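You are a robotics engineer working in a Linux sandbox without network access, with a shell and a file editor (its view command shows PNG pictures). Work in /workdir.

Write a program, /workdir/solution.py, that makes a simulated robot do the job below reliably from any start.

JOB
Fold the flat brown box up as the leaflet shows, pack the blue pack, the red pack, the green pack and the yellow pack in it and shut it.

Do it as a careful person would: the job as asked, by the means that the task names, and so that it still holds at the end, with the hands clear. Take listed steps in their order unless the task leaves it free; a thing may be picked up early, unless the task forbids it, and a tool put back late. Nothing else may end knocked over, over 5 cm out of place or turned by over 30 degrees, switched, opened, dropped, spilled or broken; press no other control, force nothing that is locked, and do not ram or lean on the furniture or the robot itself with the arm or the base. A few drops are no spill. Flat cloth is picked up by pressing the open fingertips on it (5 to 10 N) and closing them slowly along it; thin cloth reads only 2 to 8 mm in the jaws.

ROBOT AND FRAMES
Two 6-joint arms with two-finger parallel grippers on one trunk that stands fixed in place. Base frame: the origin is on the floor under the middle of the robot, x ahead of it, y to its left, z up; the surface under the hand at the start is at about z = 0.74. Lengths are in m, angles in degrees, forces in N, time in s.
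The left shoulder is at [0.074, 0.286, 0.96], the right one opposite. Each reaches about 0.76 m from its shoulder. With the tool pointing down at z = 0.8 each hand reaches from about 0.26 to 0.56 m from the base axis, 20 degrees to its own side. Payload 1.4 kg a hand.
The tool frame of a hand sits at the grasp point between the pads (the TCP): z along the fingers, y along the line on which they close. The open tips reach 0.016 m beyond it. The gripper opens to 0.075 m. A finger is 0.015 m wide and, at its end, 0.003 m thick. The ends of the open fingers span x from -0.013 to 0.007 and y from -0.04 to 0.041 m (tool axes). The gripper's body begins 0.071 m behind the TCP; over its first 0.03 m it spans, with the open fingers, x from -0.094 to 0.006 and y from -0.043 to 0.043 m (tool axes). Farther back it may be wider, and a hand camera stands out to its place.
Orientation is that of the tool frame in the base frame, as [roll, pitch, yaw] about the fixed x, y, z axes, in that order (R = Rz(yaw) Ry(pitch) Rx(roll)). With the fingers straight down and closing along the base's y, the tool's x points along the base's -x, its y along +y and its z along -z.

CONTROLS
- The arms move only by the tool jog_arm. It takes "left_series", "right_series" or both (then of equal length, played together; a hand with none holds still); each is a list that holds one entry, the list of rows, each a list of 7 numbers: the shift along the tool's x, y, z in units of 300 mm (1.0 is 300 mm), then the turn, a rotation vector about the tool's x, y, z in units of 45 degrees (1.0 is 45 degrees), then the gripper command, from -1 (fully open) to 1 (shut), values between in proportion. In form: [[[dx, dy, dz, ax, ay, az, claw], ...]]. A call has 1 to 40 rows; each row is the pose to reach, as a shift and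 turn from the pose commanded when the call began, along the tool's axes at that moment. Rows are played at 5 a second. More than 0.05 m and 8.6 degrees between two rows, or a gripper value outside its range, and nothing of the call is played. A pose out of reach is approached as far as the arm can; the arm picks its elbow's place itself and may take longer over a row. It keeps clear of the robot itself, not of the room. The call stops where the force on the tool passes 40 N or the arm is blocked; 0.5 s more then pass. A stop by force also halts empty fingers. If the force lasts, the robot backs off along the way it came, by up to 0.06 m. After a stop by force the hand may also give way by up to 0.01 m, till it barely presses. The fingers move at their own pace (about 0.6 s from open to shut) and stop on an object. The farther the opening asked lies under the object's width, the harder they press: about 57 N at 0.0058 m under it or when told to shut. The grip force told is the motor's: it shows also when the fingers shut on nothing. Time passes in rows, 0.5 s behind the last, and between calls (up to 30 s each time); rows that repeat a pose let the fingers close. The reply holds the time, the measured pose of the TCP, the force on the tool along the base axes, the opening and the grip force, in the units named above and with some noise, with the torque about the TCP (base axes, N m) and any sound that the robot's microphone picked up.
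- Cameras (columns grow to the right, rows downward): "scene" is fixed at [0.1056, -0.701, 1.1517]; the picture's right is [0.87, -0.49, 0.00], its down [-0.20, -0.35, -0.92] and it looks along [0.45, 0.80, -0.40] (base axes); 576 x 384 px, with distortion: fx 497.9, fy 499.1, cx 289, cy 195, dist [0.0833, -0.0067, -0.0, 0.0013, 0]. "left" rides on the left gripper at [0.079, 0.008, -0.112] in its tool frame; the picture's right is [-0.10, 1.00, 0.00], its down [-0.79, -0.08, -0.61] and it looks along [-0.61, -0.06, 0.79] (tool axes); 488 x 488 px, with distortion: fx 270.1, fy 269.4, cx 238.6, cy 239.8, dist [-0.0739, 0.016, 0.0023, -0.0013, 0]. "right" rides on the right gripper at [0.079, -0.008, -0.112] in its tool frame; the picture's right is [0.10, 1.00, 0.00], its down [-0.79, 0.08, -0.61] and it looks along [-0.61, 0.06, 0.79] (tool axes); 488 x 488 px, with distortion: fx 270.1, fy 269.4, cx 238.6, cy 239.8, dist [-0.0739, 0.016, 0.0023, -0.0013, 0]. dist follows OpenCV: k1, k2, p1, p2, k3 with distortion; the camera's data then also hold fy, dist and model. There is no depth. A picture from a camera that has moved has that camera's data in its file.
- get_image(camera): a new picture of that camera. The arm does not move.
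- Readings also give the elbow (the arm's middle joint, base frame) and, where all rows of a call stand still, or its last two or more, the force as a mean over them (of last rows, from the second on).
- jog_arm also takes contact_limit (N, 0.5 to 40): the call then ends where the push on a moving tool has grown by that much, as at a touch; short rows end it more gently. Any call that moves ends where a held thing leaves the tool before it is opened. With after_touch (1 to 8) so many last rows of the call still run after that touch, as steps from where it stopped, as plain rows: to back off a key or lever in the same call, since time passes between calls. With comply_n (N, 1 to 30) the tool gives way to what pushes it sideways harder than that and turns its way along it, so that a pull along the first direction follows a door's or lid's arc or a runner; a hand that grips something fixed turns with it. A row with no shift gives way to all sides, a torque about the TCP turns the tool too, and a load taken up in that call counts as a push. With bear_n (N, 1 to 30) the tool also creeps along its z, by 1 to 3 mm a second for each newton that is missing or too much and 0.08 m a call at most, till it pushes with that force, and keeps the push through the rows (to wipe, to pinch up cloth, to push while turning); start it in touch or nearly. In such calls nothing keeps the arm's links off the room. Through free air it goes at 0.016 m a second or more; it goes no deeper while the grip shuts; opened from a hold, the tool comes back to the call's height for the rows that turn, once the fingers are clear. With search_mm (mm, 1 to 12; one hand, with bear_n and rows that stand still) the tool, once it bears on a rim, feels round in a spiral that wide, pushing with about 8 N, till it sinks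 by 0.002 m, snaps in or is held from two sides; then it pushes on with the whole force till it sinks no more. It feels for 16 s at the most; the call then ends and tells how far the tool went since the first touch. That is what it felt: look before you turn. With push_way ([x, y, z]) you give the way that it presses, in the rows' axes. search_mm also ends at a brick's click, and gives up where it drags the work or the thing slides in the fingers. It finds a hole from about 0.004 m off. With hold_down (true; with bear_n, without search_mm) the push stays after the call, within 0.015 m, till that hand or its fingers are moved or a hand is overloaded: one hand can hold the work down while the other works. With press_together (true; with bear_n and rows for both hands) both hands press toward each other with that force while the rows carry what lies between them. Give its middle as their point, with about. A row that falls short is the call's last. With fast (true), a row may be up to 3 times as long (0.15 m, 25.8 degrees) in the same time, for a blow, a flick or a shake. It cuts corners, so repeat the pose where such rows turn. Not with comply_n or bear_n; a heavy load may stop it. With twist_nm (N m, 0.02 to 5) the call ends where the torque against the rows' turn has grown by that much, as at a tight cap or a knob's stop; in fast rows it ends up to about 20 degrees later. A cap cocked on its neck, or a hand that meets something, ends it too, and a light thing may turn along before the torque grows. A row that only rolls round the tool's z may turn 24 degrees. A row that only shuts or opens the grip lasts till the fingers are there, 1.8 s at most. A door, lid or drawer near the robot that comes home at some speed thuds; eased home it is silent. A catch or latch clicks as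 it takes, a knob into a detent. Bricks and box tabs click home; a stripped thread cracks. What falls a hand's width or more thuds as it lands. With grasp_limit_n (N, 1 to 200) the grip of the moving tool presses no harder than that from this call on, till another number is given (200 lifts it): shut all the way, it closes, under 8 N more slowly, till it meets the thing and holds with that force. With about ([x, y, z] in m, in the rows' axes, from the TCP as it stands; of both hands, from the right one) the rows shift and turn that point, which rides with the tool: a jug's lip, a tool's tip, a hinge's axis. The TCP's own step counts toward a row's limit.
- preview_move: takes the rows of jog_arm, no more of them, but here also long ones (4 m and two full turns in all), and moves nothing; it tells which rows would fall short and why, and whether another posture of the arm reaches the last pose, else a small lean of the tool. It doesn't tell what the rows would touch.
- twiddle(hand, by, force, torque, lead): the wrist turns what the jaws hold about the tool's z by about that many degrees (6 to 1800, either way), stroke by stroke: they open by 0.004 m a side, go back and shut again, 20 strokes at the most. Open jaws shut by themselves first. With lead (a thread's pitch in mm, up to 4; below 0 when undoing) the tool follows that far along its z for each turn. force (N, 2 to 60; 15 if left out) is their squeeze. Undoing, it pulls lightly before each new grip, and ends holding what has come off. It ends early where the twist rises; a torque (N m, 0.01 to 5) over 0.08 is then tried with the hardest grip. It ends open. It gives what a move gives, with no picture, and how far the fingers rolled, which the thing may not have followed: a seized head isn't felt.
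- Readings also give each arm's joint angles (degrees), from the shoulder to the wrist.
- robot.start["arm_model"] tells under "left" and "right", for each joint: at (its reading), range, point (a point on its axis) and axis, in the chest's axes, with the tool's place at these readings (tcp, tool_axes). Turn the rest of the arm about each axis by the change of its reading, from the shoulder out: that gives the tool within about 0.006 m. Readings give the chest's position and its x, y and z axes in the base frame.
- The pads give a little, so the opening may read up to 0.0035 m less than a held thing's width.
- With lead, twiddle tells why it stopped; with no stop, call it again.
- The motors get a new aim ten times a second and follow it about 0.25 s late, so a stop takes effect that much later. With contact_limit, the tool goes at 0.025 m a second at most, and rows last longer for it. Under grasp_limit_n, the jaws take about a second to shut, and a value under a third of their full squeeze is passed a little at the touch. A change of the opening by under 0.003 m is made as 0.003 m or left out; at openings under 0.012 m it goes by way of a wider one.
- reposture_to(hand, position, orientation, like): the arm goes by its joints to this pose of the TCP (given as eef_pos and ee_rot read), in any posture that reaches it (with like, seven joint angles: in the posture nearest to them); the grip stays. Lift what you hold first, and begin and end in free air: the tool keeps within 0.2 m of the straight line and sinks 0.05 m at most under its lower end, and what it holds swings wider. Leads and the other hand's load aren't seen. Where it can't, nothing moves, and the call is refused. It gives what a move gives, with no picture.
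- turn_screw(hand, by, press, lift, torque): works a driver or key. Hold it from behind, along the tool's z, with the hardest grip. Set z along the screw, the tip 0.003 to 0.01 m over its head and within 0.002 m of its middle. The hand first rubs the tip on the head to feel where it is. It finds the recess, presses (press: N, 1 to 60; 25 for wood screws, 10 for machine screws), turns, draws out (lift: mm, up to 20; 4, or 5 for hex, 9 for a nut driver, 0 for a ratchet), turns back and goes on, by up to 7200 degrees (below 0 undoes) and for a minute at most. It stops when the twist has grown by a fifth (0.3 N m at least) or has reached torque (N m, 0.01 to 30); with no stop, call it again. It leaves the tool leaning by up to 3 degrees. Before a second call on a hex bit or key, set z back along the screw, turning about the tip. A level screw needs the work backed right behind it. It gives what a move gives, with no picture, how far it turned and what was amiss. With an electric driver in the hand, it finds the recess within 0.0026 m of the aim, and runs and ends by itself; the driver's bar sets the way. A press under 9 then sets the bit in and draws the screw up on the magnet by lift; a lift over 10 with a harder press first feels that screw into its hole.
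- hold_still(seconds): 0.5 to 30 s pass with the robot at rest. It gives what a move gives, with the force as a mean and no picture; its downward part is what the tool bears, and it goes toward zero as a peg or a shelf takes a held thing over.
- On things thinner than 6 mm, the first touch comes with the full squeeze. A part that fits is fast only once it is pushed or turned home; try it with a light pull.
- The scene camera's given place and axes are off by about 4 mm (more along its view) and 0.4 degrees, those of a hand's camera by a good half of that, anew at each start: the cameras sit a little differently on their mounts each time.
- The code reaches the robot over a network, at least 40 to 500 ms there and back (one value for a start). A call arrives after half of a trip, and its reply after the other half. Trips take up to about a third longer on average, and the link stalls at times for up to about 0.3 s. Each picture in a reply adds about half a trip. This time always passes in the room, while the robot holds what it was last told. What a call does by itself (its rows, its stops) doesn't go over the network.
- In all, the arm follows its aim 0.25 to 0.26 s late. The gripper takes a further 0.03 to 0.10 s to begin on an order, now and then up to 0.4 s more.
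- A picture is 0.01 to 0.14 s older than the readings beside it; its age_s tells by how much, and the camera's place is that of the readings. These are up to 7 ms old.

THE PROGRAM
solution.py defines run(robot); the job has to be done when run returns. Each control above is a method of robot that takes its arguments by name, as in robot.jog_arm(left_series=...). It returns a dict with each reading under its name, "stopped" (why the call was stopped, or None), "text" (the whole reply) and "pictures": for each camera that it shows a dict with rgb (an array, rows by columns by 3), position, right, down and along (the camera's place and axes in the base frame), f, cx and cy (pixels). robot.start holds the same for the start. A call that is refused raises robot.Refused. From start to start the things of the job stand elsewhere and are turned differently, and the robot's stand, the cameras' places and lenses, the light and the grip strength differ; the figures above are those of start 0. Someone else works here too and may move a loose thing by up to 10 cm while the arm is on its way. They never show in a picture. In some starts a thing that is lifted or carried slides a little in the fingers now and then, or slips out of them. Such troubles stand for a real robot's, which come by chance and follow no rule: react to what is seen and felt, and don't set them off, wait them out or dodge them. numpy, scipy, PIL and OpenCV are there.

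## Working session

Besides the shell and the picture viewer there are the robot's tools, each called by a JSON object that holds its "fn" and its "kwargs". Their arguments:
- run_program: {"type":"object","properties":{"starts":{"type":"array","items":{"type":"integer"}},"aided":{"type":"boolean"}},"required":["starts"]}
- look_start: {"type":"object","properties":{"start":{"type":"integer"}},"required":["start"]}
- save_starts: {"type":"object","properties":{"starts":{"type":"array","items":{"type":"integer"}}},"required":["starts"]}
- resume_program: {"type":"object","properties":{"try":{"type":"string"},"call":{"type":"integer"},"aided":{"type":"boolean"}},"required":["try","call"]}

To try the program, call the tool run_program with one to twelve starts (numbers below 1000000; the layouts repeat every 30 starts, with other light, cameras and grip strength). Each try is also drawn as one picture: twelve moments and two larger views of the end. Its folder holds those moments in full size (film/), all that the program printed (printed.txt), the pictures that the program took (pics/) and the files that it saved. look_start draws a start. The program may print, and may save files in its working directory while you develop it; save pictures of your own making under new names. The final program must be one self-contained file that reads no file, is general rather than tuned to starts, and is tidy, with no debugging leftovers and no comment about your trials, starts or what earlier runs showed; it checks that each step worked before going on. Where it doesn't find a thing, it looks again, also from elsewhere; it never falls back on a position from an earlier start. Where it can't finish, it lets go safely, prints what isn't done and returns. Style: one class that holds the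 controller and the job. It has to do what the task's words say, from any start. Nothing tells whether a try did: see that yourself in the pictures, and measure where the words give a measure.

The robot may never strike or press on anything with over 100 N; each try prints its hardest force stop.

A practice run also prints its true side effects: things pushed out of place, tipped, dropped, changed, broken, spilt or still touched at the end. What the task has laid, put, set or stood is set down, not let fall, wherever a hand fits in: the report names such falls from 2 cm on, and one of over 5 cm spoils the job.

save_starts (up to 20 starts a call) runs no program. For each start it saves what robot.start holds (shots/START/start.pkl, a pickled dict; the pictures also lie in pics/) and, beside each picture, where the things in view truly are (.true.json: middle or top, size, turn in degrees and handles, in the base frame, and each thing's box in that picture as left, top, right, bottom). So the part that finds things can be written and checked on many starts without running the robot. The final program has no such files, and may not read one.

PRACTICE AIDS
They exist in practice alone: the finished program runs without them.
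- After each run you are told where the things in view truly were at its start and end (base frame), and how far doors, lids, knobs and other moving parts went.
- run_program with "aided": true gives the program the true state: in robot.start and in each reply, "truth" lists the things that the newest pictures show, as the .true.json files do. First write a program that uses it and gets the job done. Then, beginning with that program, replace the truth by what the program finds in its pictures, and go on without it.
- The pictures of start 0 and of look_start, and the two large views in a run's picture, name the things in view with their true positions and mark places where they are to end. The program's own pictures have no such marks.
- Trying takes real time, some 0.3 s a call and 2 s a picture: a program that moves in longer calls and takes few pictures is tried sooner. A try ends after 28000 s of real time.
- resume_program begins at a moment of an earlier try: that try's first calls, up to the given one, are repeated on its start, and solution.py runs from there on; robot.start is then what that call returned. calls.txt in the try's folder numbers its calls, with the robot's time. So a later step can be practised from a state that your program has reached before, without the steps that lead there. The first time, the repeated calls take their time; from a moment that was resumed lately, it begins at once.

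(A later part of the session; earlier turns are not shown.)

{"fn": "run_program", "kwargs": {"starts": [36,44,49,1,26,3,40,54], "aided": true}}

```text
start 36: the program ran to its end; ended at 1107 s after 528 calls; force stops 1, the hardest at 47 N; side effects: none; picture: runs/084_start36/film.png
truly, at the start (base frame, m): flat brown box middle [0.376, 0.165, 0.741], turned -12.0 degrees; blue pack middle [0.266, -0.101, 0.755], turned 66.0 degrees; flat brown box inside top [0.376, 0.167, 0.743], turned -12.0 degrees; red pack middle [0.392, -0.208, 0.754], turned -58.0 degrees; green pack middle [0.487, -0.051, 0.75], turned 49.0 degrees; yellow pack middle [0.514, -0.158, 0.749], turned -35.0 degrees; flat brown box left side middle [0.259, 0.19, 0.741], turned to 0.0 degrees (shut 90.0, open 0.0); flat brown box left front ear middle [0.239, 0.093, 0.741], turned to -0.0 degrees (shut 90.0, open 0.0); flat brown box front wall middle [0.356, 0.07, 0.741], turned to -0.0 degrees (shut 90.0, open 0.0); flat brown box wall top middle [0.35, 0.045, 0.741], turned to -0.0 degrees (shut 90.0, open 0.0); flat brown box left back ear middle [0.28, 0.284, 0.741], turned to 0.0 degrees (shut 90.0, open 0.0); flat brown box inner wall middle [0.345, 0.02, 0.741], turned to 0.0 degrees (shut 90.0, open 0.0); flat brown box back wall middle [0.396, 0.26, 0.741], turned to -0.0 degrees (shut 90.0, open 0.0); flat brown box right side middle [0.492, 0.14, 0.741], turned to 0.0 degrees (shut 90.0, open 0.0); flat brown box right front ear middle [0.471, 0.043, 0.741], turned to -0.0 degrees (shut 90.0, open 0.0); flat brown box left lid wing middle [0.309, 0.375, 0.741], turned to 0.0 degrees (shut 90.0, open 0.0)
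truly, at the end (base frame, m): flat brown box inside top [0.427, 0.18, 0.743], turned -1.0 degrees; flat brown box left back ear middle [0.358, 0.251, 0.764], turned to 89.4 degrees (shut 90.0, open 0.0); flat brown box back wall middle [0.429, 0.253, 0.764], turned to 87.4 degrees (shut 90.0, open 0.0); flat brown box left lid wing middle [0.339, 0.185, 0.766], turned to 100.9 degrees (shut 90.0, open 0.0); flat brown box left side middle [0.331, 0.18, 0.764], turned to 90.4 degrees (shut 90.0, open 0.0); flat brown box lid middle [0.427, 0.185, 0.783], turned to 95.3 degrees (shut 90.0, open 0.0); flat brown box wall top middle [0.425, 0.107, 0.787], turned to 78.4 degrees (shut 90.0, open 0.0); flat brown box right side middle [0.524, 0.175, 0.764], turned to 89.7 degrees (shut 90.0, open 0.0); flat brown box inner wall middle [0.426, 0.111, 0.766], turned to 100.5 degrees (shut 90.0, open 0.0); flat brown box front wall middle [0.425, 0.104, 0.764], turned to 89.5 degrees (shut 90.0, open 0.0); leaflet middle [0.648, 0.238, 0.873], turned -91.0 degrees
truly, parts that move: flat brown box left side turns from 90 (shut) to 0 (open) degrees: 0 at the start, 0 to 146.9 on the way, 90.4 at the end; flat brown box left front ear turns from 90 (shut) to 0 (open) degrees: -0 at the start, -23.4 to 148.5 on the way, 89.6 at the end; flat brown box front wall turns from 90 (shut) to 0 (open) degrees: -0 at the start, -0.1 to 91.1 on the way, 89.5 at the end; flat brown box wall top turns from 90 (shut) to 0 (open) degrees: -0 at the start, -0 to 80.3 on the way, 78.4 at the end; flat brown box left back ear turns from 90 (shut) to 0 (open) degrees: 0 at the start, -23.7 to 156.5 on the way, 89.4 at the end; flat brown box inner wall turns from 90 (shut) to 0 (open) degrees: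 0 at the start, 0 to 123.3 on the way, 100.5 at the end; flat brown box back wall turns from 90 (shut) to 0 (open) degrees: -0 at the start, -0.3 to 90.6 on the way, 87.4 at the end; flat brown box right side turns from 90 (shut) to 0 (open) degrees: 0 at the start, 0 to 141.7 on the way, 89.7 at the end

start 44: the program ran to its end; ended at 1105 s after 555 calls; force stops 0; side effects: none; picture: runs/084_start44/film.png
truly, at the start (base frame, m): flat brown box middle [0.405, 0.094, 0.741], turned -2.0 degrees; blue pack middle [0.277, -0.298, 0.755], turned -61.0 degrees; flat brown box inside top [0.405, 0.095, 0.743], turned -2.0 degrees; red pack middle [0.456, -0.223, 0.754], turned 81.0 degrees; green pack middle [0.317, -0.181, 0.75], turned 179.0 degrees; yellow pack middle [0.385, -0.183, 0.749], turned 22.0 degrees; flat brown box left front ear middle [0.282, -0.002, 0.741], turned to -0.0 degrees (shut 90.0, open 0.0); flat brown box left side middle [0.285, 0.097, 0.741], turned to 0.0 degrees (shut 90.0, open 0.0); flat brown box front wall middle [0.402, -0.003, 0.741], turned to -0.0 degrees (shut 90.0, open 0.0); flat brown box wall top middle [0.401, -0.029, 0.741], turned to -0.0 degrees (shut 90.0, open 0.0); flat brown box left back ear middle [0.289, 0.194, 0.741], turned to 0.0 degrees (shut 90.0, open 0.0); flat brown box inner wall middle [0.4, -0.054, 0.741], turned to 0.0 degrees (shut 90.0, open 0.0); flat brown box back wall middle [0.408, 0.19, 0.741], turned to -0.0 degrees (shut 90.0, open 0.0); flat brown box left lid wing middle [0.302, 0.288, 0.741], turned to 0.0 degrees (shut 90.0, open 0.0); flat brown box right front ear middle [0.52, -0.009, 0.741], turned to -0.0 degrees (shut 90.0, open 0.0); flat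 brown box right side middle [0.524, 0.09, 0.741], turned to 0.0 degrees (shut 90.0, open 0.0)
truly, at the end (base frame, m): flat brown box inside top [0.428, 0.18, 0.743], turned 0.0 degrees; flat brown box left back ear middle [0.357, 0.25, 0.764], turned to 89.4 degrees (shut 90.0, open 0.0); flat brown box back wall middle [0.428, 0.253, 0.764], turned to 87.4 degrees (shut 90.0, open 0.0); flat brown box left lid wing middle [0.339, 0.184, 0.766], turned to 99.8 degrees (shut 90.0, open 0.0); flat brown box left side middle [0.331, 0.179, 0.764], turned to 90.7 degrees (shut 90.0, open 0.0); flat brown box lid middle [0.428, 0.185, 0.783], turned to 95.2 degrees (shut 90.0, open 0.0); flat brown box wall top middle [0.427, 0.107, 0.787], turned to 78.1 degrees (shut 90.0, open 0.0); flat brown box right side middle [0.524, 0.177, 0.764], turned to 89.7 degrees (shut 90.0, open 0.0); flat brown box inner wall middle [0.427, 0.111, 0.766], turned to 100.8 degrees (shut 90.0, open 0.0); flat brown box front wall middle [0.427, 0.104, 0.764], turned to 89.5 degrees (shut 90.0, open 0.0)
truly, parts that move: flat brown box left front ear turns from 90 (shut) to 0 (open) degrees: -0 at the start, -27.8 to 139.1 on the way, 89.6 at the end; flat brown box left side turns from 90 (shut) to 0 (open) degrees: 0 at the start, 0 to 148.3 on the way, 90.7 at the end; flat brown box front wall turns from 90 (shut) to 0 (open) degrees: -0 at the start, -0.1 to 91.5 on the way, 89.5 at the end; flat brown box wall top turns from 90 (shut) to 0 (open) degrees: -0 at the start, -0 to 80 on the way, 78.1 at the end; flat brown box left back ear turns from 90 (shut) to 0 (open) degrees: 0 at the start, -27.9 to 156.3 on the way, 89.4 at the end; flat brown box inner wall turns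 from 90 (shut) to 0 (open) degrees: 0 at the start, 0 to 124.3 on the way, 100.8 at the end; flat brown box back wall turns from 90 (shut) to 0 (open) degrees: -0 at the start, -0.4 to 90.6 on the way, 87.4 at the end; flat brown box left lid wing turns from 90 (shut) to 0 (open) degrees: 0 at the start, 0 to 172 on the way, 99.8 at the end

start 49: the program ran to its end; ended at 1431 s after 589 calls; force stops 1, the hardest at 40 N; side effects: none; picture: runs/084_start49/film.png
truly, at the start (base frame, m): flat brown box middle [0.394, 0.084, 0.741], turned 19.0 degrees; blue pack middle [0.364, -0.342, 0.755], turned 23.0 degrees; flat brown box inside top [0.393, 0.085, 0.743], turned 19.0 degrees; red pack middle [0.341, -0.231, 0.754], turned 98.0 degrees; green pack middle [0.547, -0.213, 0.75], turned -35.0 degrees; yellow pack middle [0.505, -0.089, 0.749], turned 0.0 degrees; flat brown box left side middle [0.281, 0.045, 0.741], turned to 0.0 degrees (shut 90.0, open 0.0); flat brown box left back ear middle [0.25, 0.136, 0.741], turned to 0.0 degrees (shut 90.0, open 0.0); flat brown box left front ear middle [0.313, -0.049, 0.741], turned to -0.0 degrees (shut 90.0, open 0.0); flat brown box back wall middle [0.363, 0.175, 0.741], turned to -0.0 degrees (shut 90.0, open 0.0); flat brown box front wall middle [0.425, -0.008, 0.741], turned to -0.0 degrees (shut 90.0, open 0.0); flat brown box wall top middle [0.434, -0.032, 0.741], turned to -0.0 degrees (shut 90.0, open 0.0); flat brown box left lid wing middle [0.229, 0.229, 0.741], turned to 0.0 degrees (shut 90.0, open 0.0); flat brown box inner wall middle [0.442, -0.056, 0.741], turned to 0.0 degrees (shut 90.0, open 0.0); flat brown box lid middle [0.333, 0.262, 0.741], turned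 to -0.0 degrees (shut 90.0, open 0.0); flat brown box right side middle [0.507, 0.122, 0.741], turned to 0.0 degrees (shut 90.0, open 0.0)
truly, at the end (base frame, m): flat brown box inside top [0.42, 0.178, 0.743], turned -1.0 degrees; flat brown box left back ear middle [0.35, 0.248, 0.763], turned to 89.4 degrees (shut 90.0, open 0.0); flat brown box back wall middle [0.421, 0.251, 0.764], turned to 87.4 degrees (shut 90.0, open 0.0); flat brown box left lid wing middle [0.331, 0.182, 0.767], turned to 101.2 degrees (shut 90.0, open 0.0); flat brown box lid middle [0.42, 0.183, 0.784], turned to 94.9 degrees (shut 90.0, open 0.0); flat brown box left side middle [0.324, 0.177, 0.764], turned to 91.1 degrees (shut 90.0, open 0.0); flat brown box wall top middle [0.419, 0.105, 0.787], turned to 77.2 degrees (shut 90.0, open 0.0); flat brown box right side middle [0.517, 0.175, 0.764], turned to 89.7 degrees (shut 90.0, open 0.0); flat brown box inner wall middle [0.419, 0.109, 0.766], turned to 101.6 degrees (shut 90.0, open 0.0); flat brown box front wall middle [0.419, 0.102, 0.764], turned to 89.5 degrees (shut 90.0, open 0.0)
truly, parts that move: flat brown box left side turns from 90 (shut) to 0 (open) degrees: 0 at the start, 0 to 151.7 on the way, 91.1 at the end; flat brown box left back ear turns from 90 (shut) to 0 (open) degrees: 0 at the start, -39.4 to 156.4 on the way, 89.4 at the end; flat brown box left front ear turns from 90 (shut) to 0 (open) degrees: -0 at the start, -38.9 to 132.8 on the way, 89.6 at the end; flat brown box back wall turns from 90 (shut) to 0 (open) degrees: -0 at the start, -0.3 to 90.6 on the way, 87.4 at the end; flat brown box front wall turns from 90 (shut) to 0 (open) degrees: -0 at the start, -0.1 to 91.4 on the way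, 89.5 at the end; flat brown box wall top turns from 90 (shut) to 0 (open) degrees: -0 at the start, -0 to 79.5 on the way, 77.2 at the end; flat brown box left lid wing turns from 90 (shut) to 0 (open) degrees: 0 at the start, 0 to 172 on the way, 101.2 at the end; flat brown box inner wall turns from 90 (shut) to 0 (open) degrees: 0 at the start, 0 to 123.5 on the way, 101.6 at the end

start 1: the program ran to its end; ended at 1162 s after 496 calls; force stops 1, the hardest at 42 N; side effects: none; picture: runs/084_start1/film.png
truly, at the start (base frame, m): flat brown box middle [0.413, 0.143, 0.741], turned 153.0 degrees; blue pack middle [0.305, -0.24, 0.755], turned -100.0 degrees; flat brown box inside top [0.413, 0.141, 0.743], turned 153.0 degrees; red pack middle [0.537, -0.199, 0.754], turned 136.0 degrees; green pack middle [0.42, -0.195, 0.75], turned -67.0 degrees; yellow pack middle [0.577, 0.003, 0.749], turned -115.0 degrees; flat brown box right back ear middle [0.264, 0.111, 0.741], turned to 0.0 degrees (shut 90.0, open 0.0); flat brown box back wall middle [0.369, 0.057, 0.741], turned to -0.0 degrees (shut 90.0, open 0.0); flat brown box right lid wing middle [0.229, 0.022, 0.741], turned to 0.0 degrees (shut 90.0, open 0.0); flat brown box right side middle [0.307, 0.197, 0.741], turned to 0.0 degrees (shut 90.0, open 0.0); flat brown box lid middle [0.327, -0.025, 0.741], turned to 0.0 degrees (shut 90.0, open 0.0); flat brown box lid flap middle [0.287, -0.102, 0.741], turned to 0.0 degrees (shut 90.0, open 0.0); flat brown box left lid wing middle [0.423, -0.077, 0.741], turned to 0.0 degrees (shut 90.0, open 0.0); flat brown box left back ear middle [0.475, 0.003, 0.741], turned to 0.0 degrees (shut 90.0, open 0.0); flat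 brown box right front ear middle [0.353, 0.285, 0.741], turned to -0.0 degrees (shut 90.0, open 0.0); flat brown box front wall middle [0.458, 0.229, 0.741], turned to -0.0 degrees (shut 90.0, open 0.0)
truly, at the end (base frame, m): flat brown box middle [0.443, 0.205, 0.742], turned -14.0 degrees; blue pack middle [0.305, -0.24, 0.755], turned -100.0 degrees; flat brown box inside top [0.444, 0.206, 0.743], turned -14.0 degrees; red pack middle [0.537, -0.199, 0.754], turned 136.0 degrees; green pack middle [0.42, -0.195, 0.75], turned -67.0 degrees; yellow pack middle [0.43, -0.339, 0.749], turned -146.0 degrees; flat brown box left lid wing middle [0.402, 0.411, 0.758], turned to 100.5 degrees (shut 90.0, open 0.0); flat brown box left back ear middle [0.391, 0.29, 0.764], turned to 90.9 degrees (shut 90.0, open 0.0); flat brown box left side middle [0.349, 0.228, 0.764], turned to 88.9 degrees (shut 90.0, open 0.0); flat brown box lid middle [0.488, 0.387, 0.742], turned to 0.1 degrees (shut 90.0, open 0.0); flat brown box back wall middle [0.466, 0.299, 0.742], turned to 0.1 degrees (shut 90.0, open 0.0); flat brown box lid flap middle [0.506, 0.462, 0.758], turned to 64.2 degrees (shut 90.0, open 0.0); flat brown box right lid wing middle [0.577, 0.369, 0.759], turned to 92.8 degrees (shut 90.0, open 0.0); flat brown box wall top middle [0.427, 0.136, 0.787], turned to 84.5 degrees (shut 90.0, open 0.0); flat brown box inner wall middle [0.428, 0.139, 0.765], turned to 94.5 degrees (shut 90.0, open 0.0); flat brown box front wall middle [0.426, 0.132, 0.764], turned to 89.3 degrees (shut 90.0, open 0.0)
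truly, parts that move: flat brown box right back ear turns from 90 (shut) to 0 (open) degrees: 0 at the start, -45.6 to 0 on the way, -1.4 at the end; flat brown box back wall turns from 90 (shut) to 0 (open) degrees: -0 at the start, -0.2 to 0.9 on the way, 0.1 at the end; flat brown box right lid wing turns from 90 (shut) to 0 (open) degrees: 0 at the start, 0 to 172 on the way, 92.8 at the end; flat brown box right side turns from 90 (shut) to 0 (open) degrees: 0 at the start, 0 to 153.6 on the way, 19.6 at the end; flat brown box lid turns from 90 (shut) to 0 (open) degrees: 0 at the start, -0.1 to 0.8 on the way, 0.1 at the end; flat brown box lid flap turns from 90 (shut) to 0 (open) degrees: 0 at the start, 0 to 119 on the way, 64.2 at the end; flat brown box left lid wing turns from 90 (shut) to 0 (open) degrees: 0 at the start, 0 to 172 on the way, 100.5 at the end; flat brown box left back ear turns from 90 (shut) to 0 (open) degrees: 0 at the start, -42.8 to 156.3 on the way, 90.9 at the end

start 26: the program ran to its end; ended at 845 s after 407 calls; force stops 0; side effects: kit box on the floor; picture: runs/084_start26/film.png
truly, at the start (base frame, m): flat brown box middle [0.54, 0.18, 0.741], turned 30.0 degrees; blue pack middle [0.749, -0.097, 0.755], turned 84.0 degrees; flat brown box inside top [0.539, 0.182, 0.743], turned 30.0 degrees; red pack middle [0.411, -0.072, 0.754], turned -83.0 degrees; green pack middle [0.597, -0.142, 0.75], turned 157.0 degrees; yellow pack middle [0.66, -0.031, 0.749], turned -105.0 degrees; flat brown box left back ear middle [0.389, 0.205, 0.741], turned to 0.0 degrees (shut 90.0, open 0.0); flat brown box left lid wing middle [0.351, 0.293, 0.741], turned to 0.0 degrees (shut 90.0, open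 0.0); flat brown box left side middle [0.436, 0.121, 0.741], turned to 0.0 degrees (shut 90.0, open 0.0); flat brown box back wall middle [0.492, 0.265, 0.741], turned to -0.0 degrees (shut 90.0, open 0.0); flat brown box lid middle [0.447, 0.344, 0.741], turned to -0.0 degrees (shut 90.0, open 0.0); flat brown box lid flap middle [0.404, 0.42, 0.741], turned to 0.0 degrees (shut 90.0, open 0.0); flat brown box left front ear middle [0.486, 0.035, 0.741], turned to -0.0 degrees (shut 90.0, open 0.0); flat brown box right back ear middle [0.596, 0.323, 0.741], turned to 0.0 degrees (shut 90.0, open 0.0); flat brown box front wall middle [0.588, 0.096, 0.741], turned to -0.0 degrees (shut 90.0, open 0.0); flat brown box right lid wing middle [0.54, 0.4, 0.741], turned to 0.0 degrees (shut 90.0, open 0.0)
truly, at the end (base frame, m): flat brown box middle [0.315, 0.247, 0.002], turned -64.0 degrees; blue pack middle [0.749, -0.097, 0.755], turned 84.0 degrees; flat brown box inside top [0.317, 0.248, 0.003], turned -64.0 degrees; red pack middle [0.42, -0.183, 0.754], turned -114.0 degrees; green pack middle [0.597, -0.142, 0.75], turned 157.0 degrees; yellow pack middle [0.66, -0.031, 0.749], turned -105.0 degrees
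truly, parts that move: flat brown box left back ear turns from 90 (shut) to 0 (open) degrees: 0 at the start, -24.2 to 154.9 on the way, 87.2 at the end; flat brown box left lid wing turns from 90 (shut) to 0 (open) degrees: 0 at the start, 0 to 160.2 on the way, 160.2 at the end; flat brown box left side turns from 90 (shut) to 0 (open) degrees: 0 at the start, 0 to 144.7 on the way, 88.9 at the end; flat brown box back wall turns from 90 (shut) to 0 (open) degrees: -0 at the start, -0.7 to 0.4 on the way, -0.1 at the end; flat brown box lid turns from 90 (shut) to 0 (open) degrees: -0 at the start, -0.1 to 0.3 on the way, 0 at the end; flat brown box lid flap turns from 90 (shut) to 0 (open) degrees: 0 at the start, 0 to 0.1 on the way, 0.1 at the end; flat brown box left front ear turns from 90 (shut) to 0 (open) degrees: -0 at the start, -24.2 to 138.9 on the way, 89.6 at the end; flat brown box right back ear turns from 90 (shut) to 0 (open) degrees: 0 at the start, -12.7 to 153.8 on the way, 88.5 at the end

start 3: the program ran to its end; ended at 1202 s after 539 calls; force stops 3, the hardest at 42 N; side effects: none; picture: runs/084_start3/film.png
truly, at the start (base frame, m): flat brown box middle [0.463, 0.147, 0.741], turned -2.0 degrees; blue pack middle [0.45, -0.101, 0.755], turned 168.0 degrees; flat brown box inside top [0.463, 0.149, 0.743], turned -2.0 degrees; red pack middle [0.664, -0.182, 0.754], turned 59.0 degrees; green pack middle [0.379, -0.196, 0.75], turned -75.0 degrees; yellow pack middle [0.549, -0.13, 0.749], turned -102.0 degrees; flat brown box left front ear middle [0.342, 0.051, 0.741], turned to -0.0 degrees (shut 90.0, open 0.0); flat brown box left side middle [0.344, 0.15, 0.741], turned to 0.0 degrees (shut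 90.0, open 0.0); flat brown box inner wall middle [0.459, -0.001, 0.741], turned to 0.0 degrees (shut 90.0, open 0.0); flat brown box wall top middle [0.46, 0.025, 0.741], turned to -0.0 degrees (shut 90.0, open 0.0); flat brown box left back ear middle [0.347, 0.246, 0.741], turned to 0.0 degrees (shut 90.0, open 0.0); flat brown box front wall middle [0.461, 0.05, 0.741], turned to -0.0 degrees (shut 90.0, open 0.0); flat brown box back wall middle [0.466, 0.244, 0.741], turned to -0.0 degrees (shut 90.0, open 0.0); flat brown box right front ear middle [0.58, 0.045, 0.741], turned to -0.0 degrees (shut 90.0, open 0.0); flat brown box left lid wing middle [0.359, 0.341, 0.741], turned to 0.0 degrees (shut 90.0, open 0.0); flat brown box right side middle [0.582, 0.144, 0.741], turned to 0.0 degrees (shut 90.0, open 0.0)
truly, at the end (base frame, m): flat brown box middle [0.418, 0.188, 0.742], turned 1.0 degrees; blue pack middle [0.498, -0.257, 0.755], turned 169.0 degrees; flat brown box inside top [0.418, 0.19, 0.743], turned 1.0 degrees; red pack middle [0.664, -0.182, 0.754], turned 59.0 degrees; green pack middle [0.379, -0.196, 0.75], turned -75.0 degrees; yellow pack middle [0.497, -0.178, 0.749], turned -101.0 degrees; flat brown box left lid wing middle [0.325, 0.377, 0.758], turned to 100.7 degrees (shut 90.0, open 0.0); flat brown box lid flap middle [0.412, 0.453, 0.758], turned to 65.6 degrees (shut 90.0, open 0.0); flat brown box lid middle [0.413, 0.376, 0.742], turned to -0.0 degrees (shut 90.0, open 0.0); flat brown box left back ear middle [0.346, 0.258, 0.763], turned to 87.3 degrees (shut 90.0, open 0.0); flat brown box back wall middle [0.415, 0.285, 0.742], turned to 0.0 degrees (shut 90.0, open 0.0); flat brown box right lid wing middle [0.513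, 0.381, 0.756], turned to 61.5 degrees (shut 90.0, open 0.0); flat brown box left side middle [0.322, 0.186, 0.764], turned to 91.7 degrees (shut 90.0, open 0.0); flat brown box right back ear middle [0.488, 0.261, 0.764], turned to 88.8 degrees (shut 90.0, open 0.0); flat brown box wall top middle [0.419, 0.117, 0.787], turned to 79.0 degrees (shut 90.0, open 0.0); flat brown box right side middle [0.515, 0.19, 0.764], turned to 88.7 degrees (shut 90.0, open 0.0)
truly, parts that move: flat brown box left front ear turns from 90 (shut) to 0 (open) degrees: -0 at the start, -34.3 to 135.7 on the way, 89.6 at the end; flat brown box left side turns from 90 (shut) to 0 (open) degrees: 0 at the start, 0 to 150.2 on the way, 91.7 at the end; flat brown box inner wall turns from 90 (shut) to 0 (open) degrees: 0 at the start, 0 to 124.4 on the way, 99.9 at the end; flat brown box wall top turns from 90 (shut) to 0 (open) degrees: -0 at the start, -0 to 80.9 on the way, 79 at the end; flat brown box left back ear turns from 90 (shut) to 0 (open) degrees: 0 at the start, -34.9 to 155 on the way, 87.3 at the end; flat brown box front wall turns from 90 (shut) to 0 (open) degrees: -0 at the start, -0.1 to 91.3 on the way, 89.5 at the end; flat brown box back wall turns from 90 (shut) to 0 (open) degrees: -0 at the start, -0.6 to 0.9 on the way, 0 at the end; flat brown box right front ear turns from 90 (shut) to 0 (open) degrees: -0 at the start, -15.9 to 134.4 on the way, 89.6 at the end

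start 40: the program ran to its end; ended at 1154 s after 569 calls; force stops 0; side effects: none; picture: runs/084_start40/film.png
truly, at the start (base frame, m): flat brown box middle [0.412, 0.234, 0.741], turned -18.0 degrees; blue pack middle [0.489, -0.089, 0.755], turned 86.0 degrees; flat brown box inside top [0.412, 0.235, 0.743], turned -18.0 degrees; red pack middle [0.605, 0.088, 0.754], turned 106.0 degrees; green pack middle [0.376, -0.132, 0.75], turned 65.0 degrees; yellow pack middle [0.592, -0.147, 0.749], turned -103.0 degrees; flat brown box left front ear middle [0.268, 0.176, 0.741], turned to -0.0 degrees (shut 90.0, open 0.0); flat brown box wall top middle [0.374, 0.117, 0.741], turned to -0.0 degrees (shut 90.0, open 0.0); flat brown box inner wall middle [0.366, 0.093, 0.741], turned to 0.0 degrees (shut 90.0, open 0.0); flat brown box front wall middle [0.382, 0.142, 0.741], turned to -0.0 degrees (shut 90.0, open 0.0); flat brown box left side middle [0.298, 0.27, 0.741], turned to 0.0 degrees (shut 90.0, open 0.0); flat brown box right front ear middle [0.495, 0.103, 0.741], turned to -0.0 degrees (shut 90.0, open 0.0); flat brown box right side middle [0.525, 0.197, 0.741], turned to 0.0 degrees (shut 90.0, open 0.0); flat brown box left back ear middle [0.328, 0.362, 0.741], turned to 0.0 degrees (shut 90.0, open 0.0); flat brown box back wall middle [0.442, 0.326, 0.741], turned to -0.0 degrees (shut 90.0, open 0.0); flat brown box right back ear middle [0.555, 0.289, 0.741], turned to 0.0 degrees (shut 90.0, open 0.0)
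truly, at the end (base frame, m): flat brown box inside top [0.431, 0.168, 0.743], turned -1.0 degrees; flat brown box left back ear middle [0.361, 0.238, 0.764], turned to 89.8 degrees (shut 90.0, open 0.0); flat brown box back wall middle [0.432, 0.241, 0.764], turned to 87.6 degrees (shut 90.0, open 0.0); flat brown box left lid wing middle [0.342, 0.173, 0.766], turned to 101.1 degrees (shut 90.0, open 0.0); flat brown box left side middle [0.334, 0.168, 0.764], turned to 89.7 degrees (shut 90.0, open 0.0); flat brown box lid middle [0.431, 0.173, 0.783], turned to 95.0 degrees (shut 90.0, open 0.0); flat brown box wall top middle [0.43, 0.095, 0.787], turned to 77.8 degrees (shut 90.0, open 0.0); flat brown box right side middle [0.527, 0.165, 0.764], turned to 89.7 degrees (shut 90.0, open 0.0); flat brown box inner wall middle [0.43, 0.099, 0.766], turned to 101.1 degrees (shut 90.0, open 0.0); flat brown box front wall middle [0.43, 0.092, 0.764], turned to 89.5 degrees (shut 90.0, open 0.0)
truly, parts that move: flat brown box left front ear turns from 90 (shut) to 0 (open) degrees: -0 at the start, -27.3 to 140.1 on the way, 89.6 at the end; flat brown box wall top turns from 90 (shut) to 0 (open) degrees: -0 at the start, -0 to 79.8 on the way, 77.8 at the end; flat brown box inner wall turns from 90 (shut) to 0 (open) degrees: 0 at the start, 0 to 124 on the way, 101.1 at the end; flat brown box front wall turns from 90 (shut) to 0 (open) degrees: -0 at the start, -0.1 to 92.1 on the way, 89.5 at the end; flat brown box left side turns from 90 (shut) to 0 (open) degrees: 0 at the start, 0 to 148.3 on the way, 89.7 at the end; flat brown box right front ear turns from 90 (shut) to 0 (open) degrees: -0 at the start, -13.7 to 136.3 on the way, 89.6 at the end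; flat brown box right side turns from 90 (shut) to 0 (open) degrees: 0 at the start, 0 to 141.6 on the way, 89.7 at the end; flat brown box left back ear turns from 90 (shut) to 0 (open) degrees: 0 at the start, -27.7 to 154.5 on the way, 89.8 at the end

start 54: the program ran to its end; ended at 1363 s after 624 calls; force stops 0; side effects: none; picture: runs/084_start54/film.png
truly, at the start (base frame, m): flat brown box middle [0.481, -0.014, 0.741], turned 3.0 degrees; blue pack middle [0.455, -0.294, 0.755], turned 171.0 degrees; flat brown box inside top [0.481, -0.012, 0.743], turned 3.0 degrees; red pack middle [0.333, -0.282, 0.754], turned 31.0 degrees; green pack middle [0.485, -0.233, 0.75], turned -2.0 degrees; yellow pack middle [0.574, -0.367, 0.749], turned 16.0 degrees; flat brown box left side middle [0.362, -0.019, 0.741], turned to 0.0 degrees (shut 90.0, open 0.0); flat brown box left back ear middle [0.358, 0.077, 0.741], turned to 0.0 degrees (shut 90.0, open 0.0); flat brown box left front ear middle [0.366, -0.118, 0.741], turned to -0.0 degrees (shut 90.0, open 0.0); flat brown box left lid wing middle [0.363, 0.172, 0.741], turned to 0.0 degrees (shut 90.0, open 0.0); flat brown box inner wall middle [0.488, -0.161, 0.741], turned to 0.0 degrees (shut 90.0, open 0.0); flat brown box back wall middle [0.476, 0.083, 0.741], turned to -0.0 degrees (shut 90.0, open 0.0); flat brown box wall top middle [0.486, -0.136, 0.741], turned to -0.0 degrees (shut 90.0, open 0.0); flat brown box front wall middle [0.485, -0.11, 0.741], turned to -0.0 degrees (shut 90.0, open 0.0); flat brown box lid middle [0.472, 0.174, 0.741], turned to 0.0 degrees (shut 90.0, open 0.0); flat brown box right side middle [0.6, -0.008, 0.741], turned to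 0.0 degrees (shut 90.0, open 0.0)
truly, at the end (base frame, m): flat brown box inside top [0.423, 0.185, 0.743], turned 0.0 degrees; flat brown box left back ear middle [0.352, 0.254, 0.764], turned to 89.4 degrees (shut 90.0, open 0.0); flat brown box back wall middle [0.423, 0.259, 0.764], turned to 87.4 degrees (shut 90.0, open 0.0); flat brown box left lid wing middle [0.335, 0.188, 0.767], turned to 100.6 degrees (shut 90.0, open 0.0); flat brown box lid middle [0.423, 0.191, 0.784], turned to 94.9 degrees (shut 90.0, open 0.0); flat brown box left side middle [0.327, 0.183, 0.764], turned to 89.6 degrees (shut 90.0, open 0.0); flat brown box wall top middle [0.424, 0.113, 0.787], turned to 84.0 degrees (shut 90.0, open 0.0); flat brown box right side middle [0.52, 0.184, 0.764], turned to 89.6 degrees (shut 90.0, open 0.0); flat brown box inner wall middle [0.424, 0.116, 0.765], turned to 95.0 degrees (shut 90.0, open 0.0); flat brown box front wall middle [0.424, 0.109, 0.764], turned to 89.4 degrees (shut 90.0, open 0.0)
truly, parts that move: flat brown box left side turns from 90 (shut) to 0 (open) degrees: 0 at the start, 0 to 137.1 on the way, 89.6 at the end; flat brown box left back ear turns from 90 (shut) to 0 (open) degrees: 0 at the start, -5.3 to 155.5 on the way, 89.4 at the end; flat brown box left front ear turns from 90 (shut) to 0 (open) degrees: -0 at the start, -5.4 to 136.7 on the way, 89.6 at the end; flat brown box left lid wing turns from 90 (shut) to 0 (open) degrees: 0 at the start, 0 to 172 on the way, 100.6 at the end; flat brown box inner wall turns from 90 (shut) to 0 (open) degrees: 0 at the start, 0 to 109.7 on the way, 95 at the end; flat brown box back wall turns from 90 (shut) to 0 (open) degrees: -0 at the start, -0.2 to 90.6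 on the way, 87.4 at the end; flat brown box wall top turns from 90 (shut) to 0 (open) degrees: -0 at the start, -0 to 87.5 on the way, 84 at the end; flat brown box front wall turns from 90 (shut) to 0 (open) degrees: -0 at the start, -0.2 to 94.8 on the way, 89.4 at the end
```

```bash
cd /workdir; ./s 084 'DONE (lock|shut|fold the e)|TROUBLE|Interrupted|Not done' 130 22
```

```text
## runs/084_start1
 TROUBLE 92 a move was cut short: stopped in row 25 (left hand): the arm was blocked; the commanded pose is now the measured one
 TROUBLE 106 a move was cut short: stopped in row 14 (left hand): the force on the tool passed its limit at 42 N (the readings are
MARK 203 DONE fold the ears in t 484.4
MARK 294 DONE lock the front wall t 667.1
Interrupted, as the right back ear does not stay folded in.
Interrupted, as the right back ear does not stay folded in.
Not done: raise the back wall, pack the blue pack, pack the red pack, pack the green pack, pack the yellow pack, shut the lid.
## runs/084_start26
MARK 213 DONE fold the ears in t 496.1
 TROUBLE 292 the inner wall is stuck on the ears
MARK 338 DONE lock the front wall t 748.7
Interrupted, as the box is not to be seen.
 TROUBLE 371 the box is not to be seen
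Interrupted, as the box is not to be seen.
 TROUBLE 402 the box is not to be seen
Not done: fold the wings and the flap, raise the back wall, pack the blue pack, pack the red pack, pack the green pack, pack the y
## runs/084_start3
 TROUBLE 114 a move was cut short: stopped in row 9 (left hand): the force on the tool passed its limit at 40 N (the readings are 
 TROUBLE 198 a move was cut short: stopped in row 27 (left hand): the force on the tool passed its limit at 42 N (the readings are
MARK 225 DONE fold the ears in t 516.4
MARK 343 DONE lock the front wall t 752.6
 TROUBLE 394 a move was cut short: stopped in row 25 (left hand): the force on the tool passed its limit at 40 N (the readings are
Interrupted, as the back wall does not stay up.
Interrupted, as the back wall does not stay up.
Not done: raise the back wall, pack the blue pack, pack the red pack, pack the green pack, pack the yellow pack, shut the lid.
## runs/084_start36
 TROUBLE 158 a move was cut short: stopped in row 30 (left hand): the force on the tool passed its limit at 47 N (the readings are
MARK 192 DONE fold the ears in t 426.8
MARK 294 DONE lock the front wall t 629.6
 TROUBLE 305 a move was cut short: stopped in row 25 (left hand): the arm was blocked; the commanded pose is now the measured one
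 TROUBLE 439 the red pack is not where it was put
MARK 523 DONE shut the lid t 1100.5
## runs/084_start40
MARK 172 DONE fold the ears in t 376.9
MARK 291 DONE lock the front wall t 602.0
 TROUBLE 305 a move was cut short: stopped in row 2 (left hand): the arm was blocked; the commanded pose is now the measured one
 TROUBLE 456 the red pack is not where it was put
 TROUBLE 492 the green pack was missed
MARK 564 DONE shut the lid t 1148.6
## runs/084_start44
MARK 204 DONE fold the ears in t 449.5
MARK 300 DONE lock the front wall t 619.2
 TROUBLE 463 the red pack is not where it was put
 TROUBLE 470 the green pack is out of reach
MARK 550 DONE shut the lid t 1099.8
## runs/084_start49
 TROUBLE 36 a move was cut short: stopped in row 2 (left hand): the force on the tool passed its limit at 40 N (the readings are f
MARK 200 DONE fold the ears in t 533.5
MARK 300 DONE lock the front wall t 758.4
MARK 584 DONE shut the lid t 1422.1
## runs/084_start54
MARK 211 DONE fold the ears in t 506.1
 TROUBLE 291 the inner wall is stuck on the ears
MARK 380 DONE lock the front wall t 836.5
 TROUBLE 478 a move was cut short: out of reach
 TROUBLE 563 a move was cut short: stopped in row 13 (right hand): the held thing left the tool; the commanded pose is now the mea
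MARK 616 DONE shut the lid t 1356.4
```

```bash
cd /workdir; ./t 084_start26 'DONE lock' 14 140 '^ est|^closed'; echo; ./t 084_start3 'fold the wings' 200 130 '^closed|^flat|^ est' | sed -e 's/LFE [0-9]* //;s/RFE [0-9]* //;s/IW [0-9]* //;s/WT [0-9]* //;s/FW [0-9]* //' | sed -n '14,44p'
```

```text
MARK 338 DONE lock the front wall t 748.7
===== fold the wings and the flap
 call 343 None ['the left forearm leant on something, up to 4 N']
top 344 l tip [-71. 203.3 -2.3] err [12.1 3.3 -21.6] F [-3. -4. 21.] w 4.3 N 19.4
 345 true 0.411 0.174 2 29 LLW 160 LFE 90 LBE 87 LS 89 RBE 88 RS 89
 call 346 None ['the left forearm leant on something, up to 8 N', 'heard: thud']
Interrupted, as the box is not to be seen.
 TROUBLE 371 the box is not to be seen
top 375 l tip [-63.1 200.5 -3.3] err [20.1 0.5 -22.6] F [-4. -2. 24.] w 0.3 N 0.1
 376 true 0.315 0.247 -64 
Interrupted, as the box is not to be seen.
 TROUBLE 402 the box is not to be seen
Not done: fold the wings and the flap, raise the back wall, pack the blue pack, pack the red pack, pack the green pack, pack the yellow pack
 406 true 0.315 0.247 -64 

 384 true 0.433 0.192 0 LLW 101 LBE 87 LS 89 RS 89 RBE 89 RLW 88
 392 true 0.441 0.199 -3 LLW 101 LBE 87 LS 89 RS 89 RBE 89 RLW 43
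 TROUBLE 394 a move was cut short: stopped in row 25 (left hand): the force on the tool passed its limit at 40 N
 397 true 0.420 0.187 8 LLW 101 LBE 87 LS 89 RS 89 RBE 89 RLW 89
top 402 l tip [-4.7 235.2 5.7] err [-4.7 -12.7 -13.5] F [-2. 1. 30.] w 26.0 N 0.0
 403 true 0.420 0.189 8 LLW 101 LF 17 LBE 87 LS 89 RS 89 RBE 89 RLW 89
 406 true 0.420 0.189 8 LLW 101 LF 17 LBE 87 LS 89 RS 89 RBE 89 RLW 89
top 409 l tip [-4.4 234.7 6. ] err [-4.4 -11.5 -13.2] F [-3. 1. 30.] w 27.5 N 0.0
 410 true 0.420 0.193 8 LLW 101 LF 124 LBE 87 LS 89 RS 89 RBE 89 RLW 89
 413 true 0.420 0.193 8 LLW 101 LF 66 LBE 87 LS 89 RS 89 RBE 89 RLW 89
MARK 413 DONE fold the wings and the flap t 910.1
===== raise the back wall
gripped 418 l tip [-112.4 2.3 16.9] err [0. 0. 0.] F [0. -0. 4.] w 2.5 N 29.6
slid 419 l tip [-96.2 11.3 18.7] err [0. 0. 0.] F [-1. 0. -1.] w 2.2 N 29.5
 422 true 0.417 0.189 1 LLW 101 LF 66 LBE 87 LS 92 RS 89 RBE 89 RLW 89
MARK 422 before lift t 924.5
pinned 425 r tip [-34.5 3.4 0.5] err [-4.5 -6.6 -6.5] F [-4. -3. 22.] w 40.5 N 0.2
upright 432 l tip [83. 36.5 82.5] err [-3. -19.3 -11.5] F [-3. 2. 0.] w 0.0 N 44.6
 439 true 0.417 0.189 1 LLW 101 LF 66 LBE 87 LS 92 RS 89 RBE 89 RLW 62
MARK 439 before lift t 968.1
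pinned 442 r tip [-35.2 3.1 0.6] err [-5.2 -6.9 -6.4] F [-4. -2. 22.] w 40.3 N 0.0
upright 449 l tip [82.1 37.3 81.3] err [-3.9 -18.5 -12.6] F [-2. 2. 0.] w 0.0 N 0.0
 456 true 0.417 0.188 1 LLW 101 LF 66 LBE 87 LS 92 RS 89 RBE 89 RLW 62
MARK 456 before lift t 1011.7
pinned 459 r tip [-35.3 1.8 -0.6] err [-5.3 -8.2 -7.6] F [-3. -3. 23.] w 40.5 N 0.1
upright 466 l tip [81.3 38. 81.4] err [-4.7 -17.8 -12.5] F [-3. 1. 0.] w 0.0 N 0.0
 473 true 0.417 0.189 1 LLW 101 LF 66 LBE 87 LS 92 RS 89 RBE 89 RLW 62
Interrupted, as the back wall does not stay up.
MARK 478 before lift t 1061.7
pinned 481 r tip [-38. 5. 1.3] err [-8. -5. -5.7] F [-4. -3. 21.] w 40.5 N 0.1
upright 488 l tip [80.8 37.8 80.5] err [-5.2 -18. -13.4] F [-3. 2. -0.] w 0.0 N 17.1
```

```bash
cd /workdir; ./t 084_start1 'fold the sides' 200 125 '^closed|^slid|^gripped' | sed -n '14,62p' | sed -e 's/\[0.[0-9]* 0.[0-9]*\] \[/[/' | cut -c1-105
```

```text
 54 true 0.417 0.294 153 RFE -27 RS 88 RBE -27
 est [0.413 0.299] 152 RS 79 RBE -16
 63 true 0.417 0.297 93 RFE -27 RS 89 RBE -27
 est [0.416 0.301] 93 RS 89 RFE -27 RBE -24
 71 true 0.417 0.288 34 RFE -27 RS 89 RBE -27
 est [0.418 0.292] 34 RS 88 RFE -27 RBE -26
 80 true 0.408 0.293 1 RFE -27 RS 89 RBE -27
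 est [0.91 1. ] [0.409 0.297] 1 RS 88 RFE -27 RBE -27
 TROUBLE 92 a move was cut short: stopped in row 25 (left hand): the arm was blocked
 95 true 0.410 0.294 1 RFE -27 RS 88 RBE -27 LS 23
 est [0.409 0.296] 1 LS 21 RS 89 RFE -28 RBE -27
top 100 l tip [-81.1 3. 5.2] err [11.6 3. -14. ] F [-4. 1. 27.] w 7.6 N 13.5
 101 true 0.410 0.294 1 RS 88 RBE -27 LS 135
 104 true 0.410 0.294 1 RFE -27 RS 88 RBE -27 LS 72
 est [0.41 0.297] 1 LS 72 RS 89 RFE -28 RBE -27
 TROUBLE 106 a move was cut short: stopped in row 14 (left hand): the force on the tool passed its limit 
 109 true 0.410 0.294 1 RFE -27 RS 88 RBE -27 LS 72
 est [1. 0.93] [0.41 0.296] 1 LS 72 RS 89 RFE -28 RBE -27
flat 112 l tip [-58.4 3.2 7.7] err [-1.8 3.2 1. ] F [-3. 1. 27.] w 28.1 N 6.2
flat 113 l tip [-58.3 3.2 9.2] err [-1.3 3.2 4.4] F [-4. 1. 29.] w 28.1 N 4.4
 116 true 0.409 0.294 1 RFE -27 RS 88 LBE -24 RBE -27 LS 88 LFE -24
 est [0.409 0.296] 1 LS 89 LFE -22 LBE -22 RS 89 RFE -28 RBE -27
MARK 116 DONE fold the sides up t 211.1
===== fold the ears in
swept 119 l tip [-52.5 101.6 1.9] err [-2. 2.5 -3.5] F [1. -1. 18.] w 25.5 N 0.0
 123 true 0.409 0.294 1 RFE -27 RS 88 LBE 39 RBE -27 LS 87 LFE -24
 est [0.41 0.297] 1 LS 85 LFE -23 LBE 37 RS 89 RFE -27 RBE -27
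swept 127 l tip [-55.7 51.3 2.7] err [0.7 -0.2 -4. ] F [2. -2. 17.] w 58.1 N 0.1
 131 true 0.407 0.296 1 RFE -27 RS 88 LBE 89 RBE -27 LS 78 LFE -23
 est [0.408 0.299] 1 LS 76 LFE -22 LBE 87 RS 89 RFE -28 RBE -27
swept 134 l tip [45.7 102.2 1.7] err [-4.8 3.1 -3.6] F [-3. -1. 23.] w 27.4 N 0.0
 138 true 0.409 0.296 1 RFE -27 RS 86 LBE 88 RBE -28 LS 78 LFE -23
 est [0.411 0.3 ] 1 LS 76 LFE -21 LBE 87 RS 86 RFE -27 RBE 67
swept 141 l tip [46.9 52.1 2.2] err [-9.5 0.6 -4.5] F [-3. -0. 23.] w 58.5 N 0.1
 145 true 0.411 0.297 1 RFE -27 RS 84 LBE 88 RBE -28 LS 78 LFE -23
 est [0.413 0.302] 1 LS 77 LFE -21 LBE 86 RS 85 RFE -27 RBE 81
swept 148 l tip [48. 51. 2.1] err [-10.9 -0.5 -4.6] F [-3. -0. 23.] w 58.5 N 0.0
 152 true 0.413 0.298 1 RFE -27 RS 82 LBE 88 RBE -28 LS 78 LFE -23
 est [0.415 0.303] 1 LS 76 LFE -21 LBE 86 RS 84 RFE -27 RBE 81
swept 155 l tip [48.6 51.1 2. ] err [-11.7 -0.4 -4.7] F [-3. -0. 23.] w 58.5 N 0.3
 159 true 0.415 0.299 1 RFE -27 RS 82 LBE 88 RBE -28 LS 78 LFE -23
 est [0.417 0.305] 1 LS 76 LFE -21 LBE 85 RS 82 RFE -27 RBE 75
swept 162 l tip [50.7 51.4 2.2] err [-10.4 -0.1 -4.5] F [-3. 0. 23.] w 58.5 N 0.1
 166 true 0.418 0.300 1 RFE -27 RS 81 LBE 88 RBE -28 LS 78 LFE -23
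 est [0.419 0.305] 1 LS 76 LFE -21 LBE 85 RS 80 RFE -27 RBE 75
swept 169 l tip [47.9 50.4 2. ] err [-11.8 -1. -4.6] F [-4. -0. 23.] w 58.5 N 0.5
 173 true 0.420 0.301 1 RFE -27 RS 81 LBE 88 RBE -28 LS 78 LFE -23
 est [0.421 0.307] 1 LS 77 LFE -21 LBE 85 RS 80 RFE -27 RBE 81
 182 true 0.417 0.300 1 RFE -27 RS 81 LBE 88 RBE -28 LS 88 LFE -22
```

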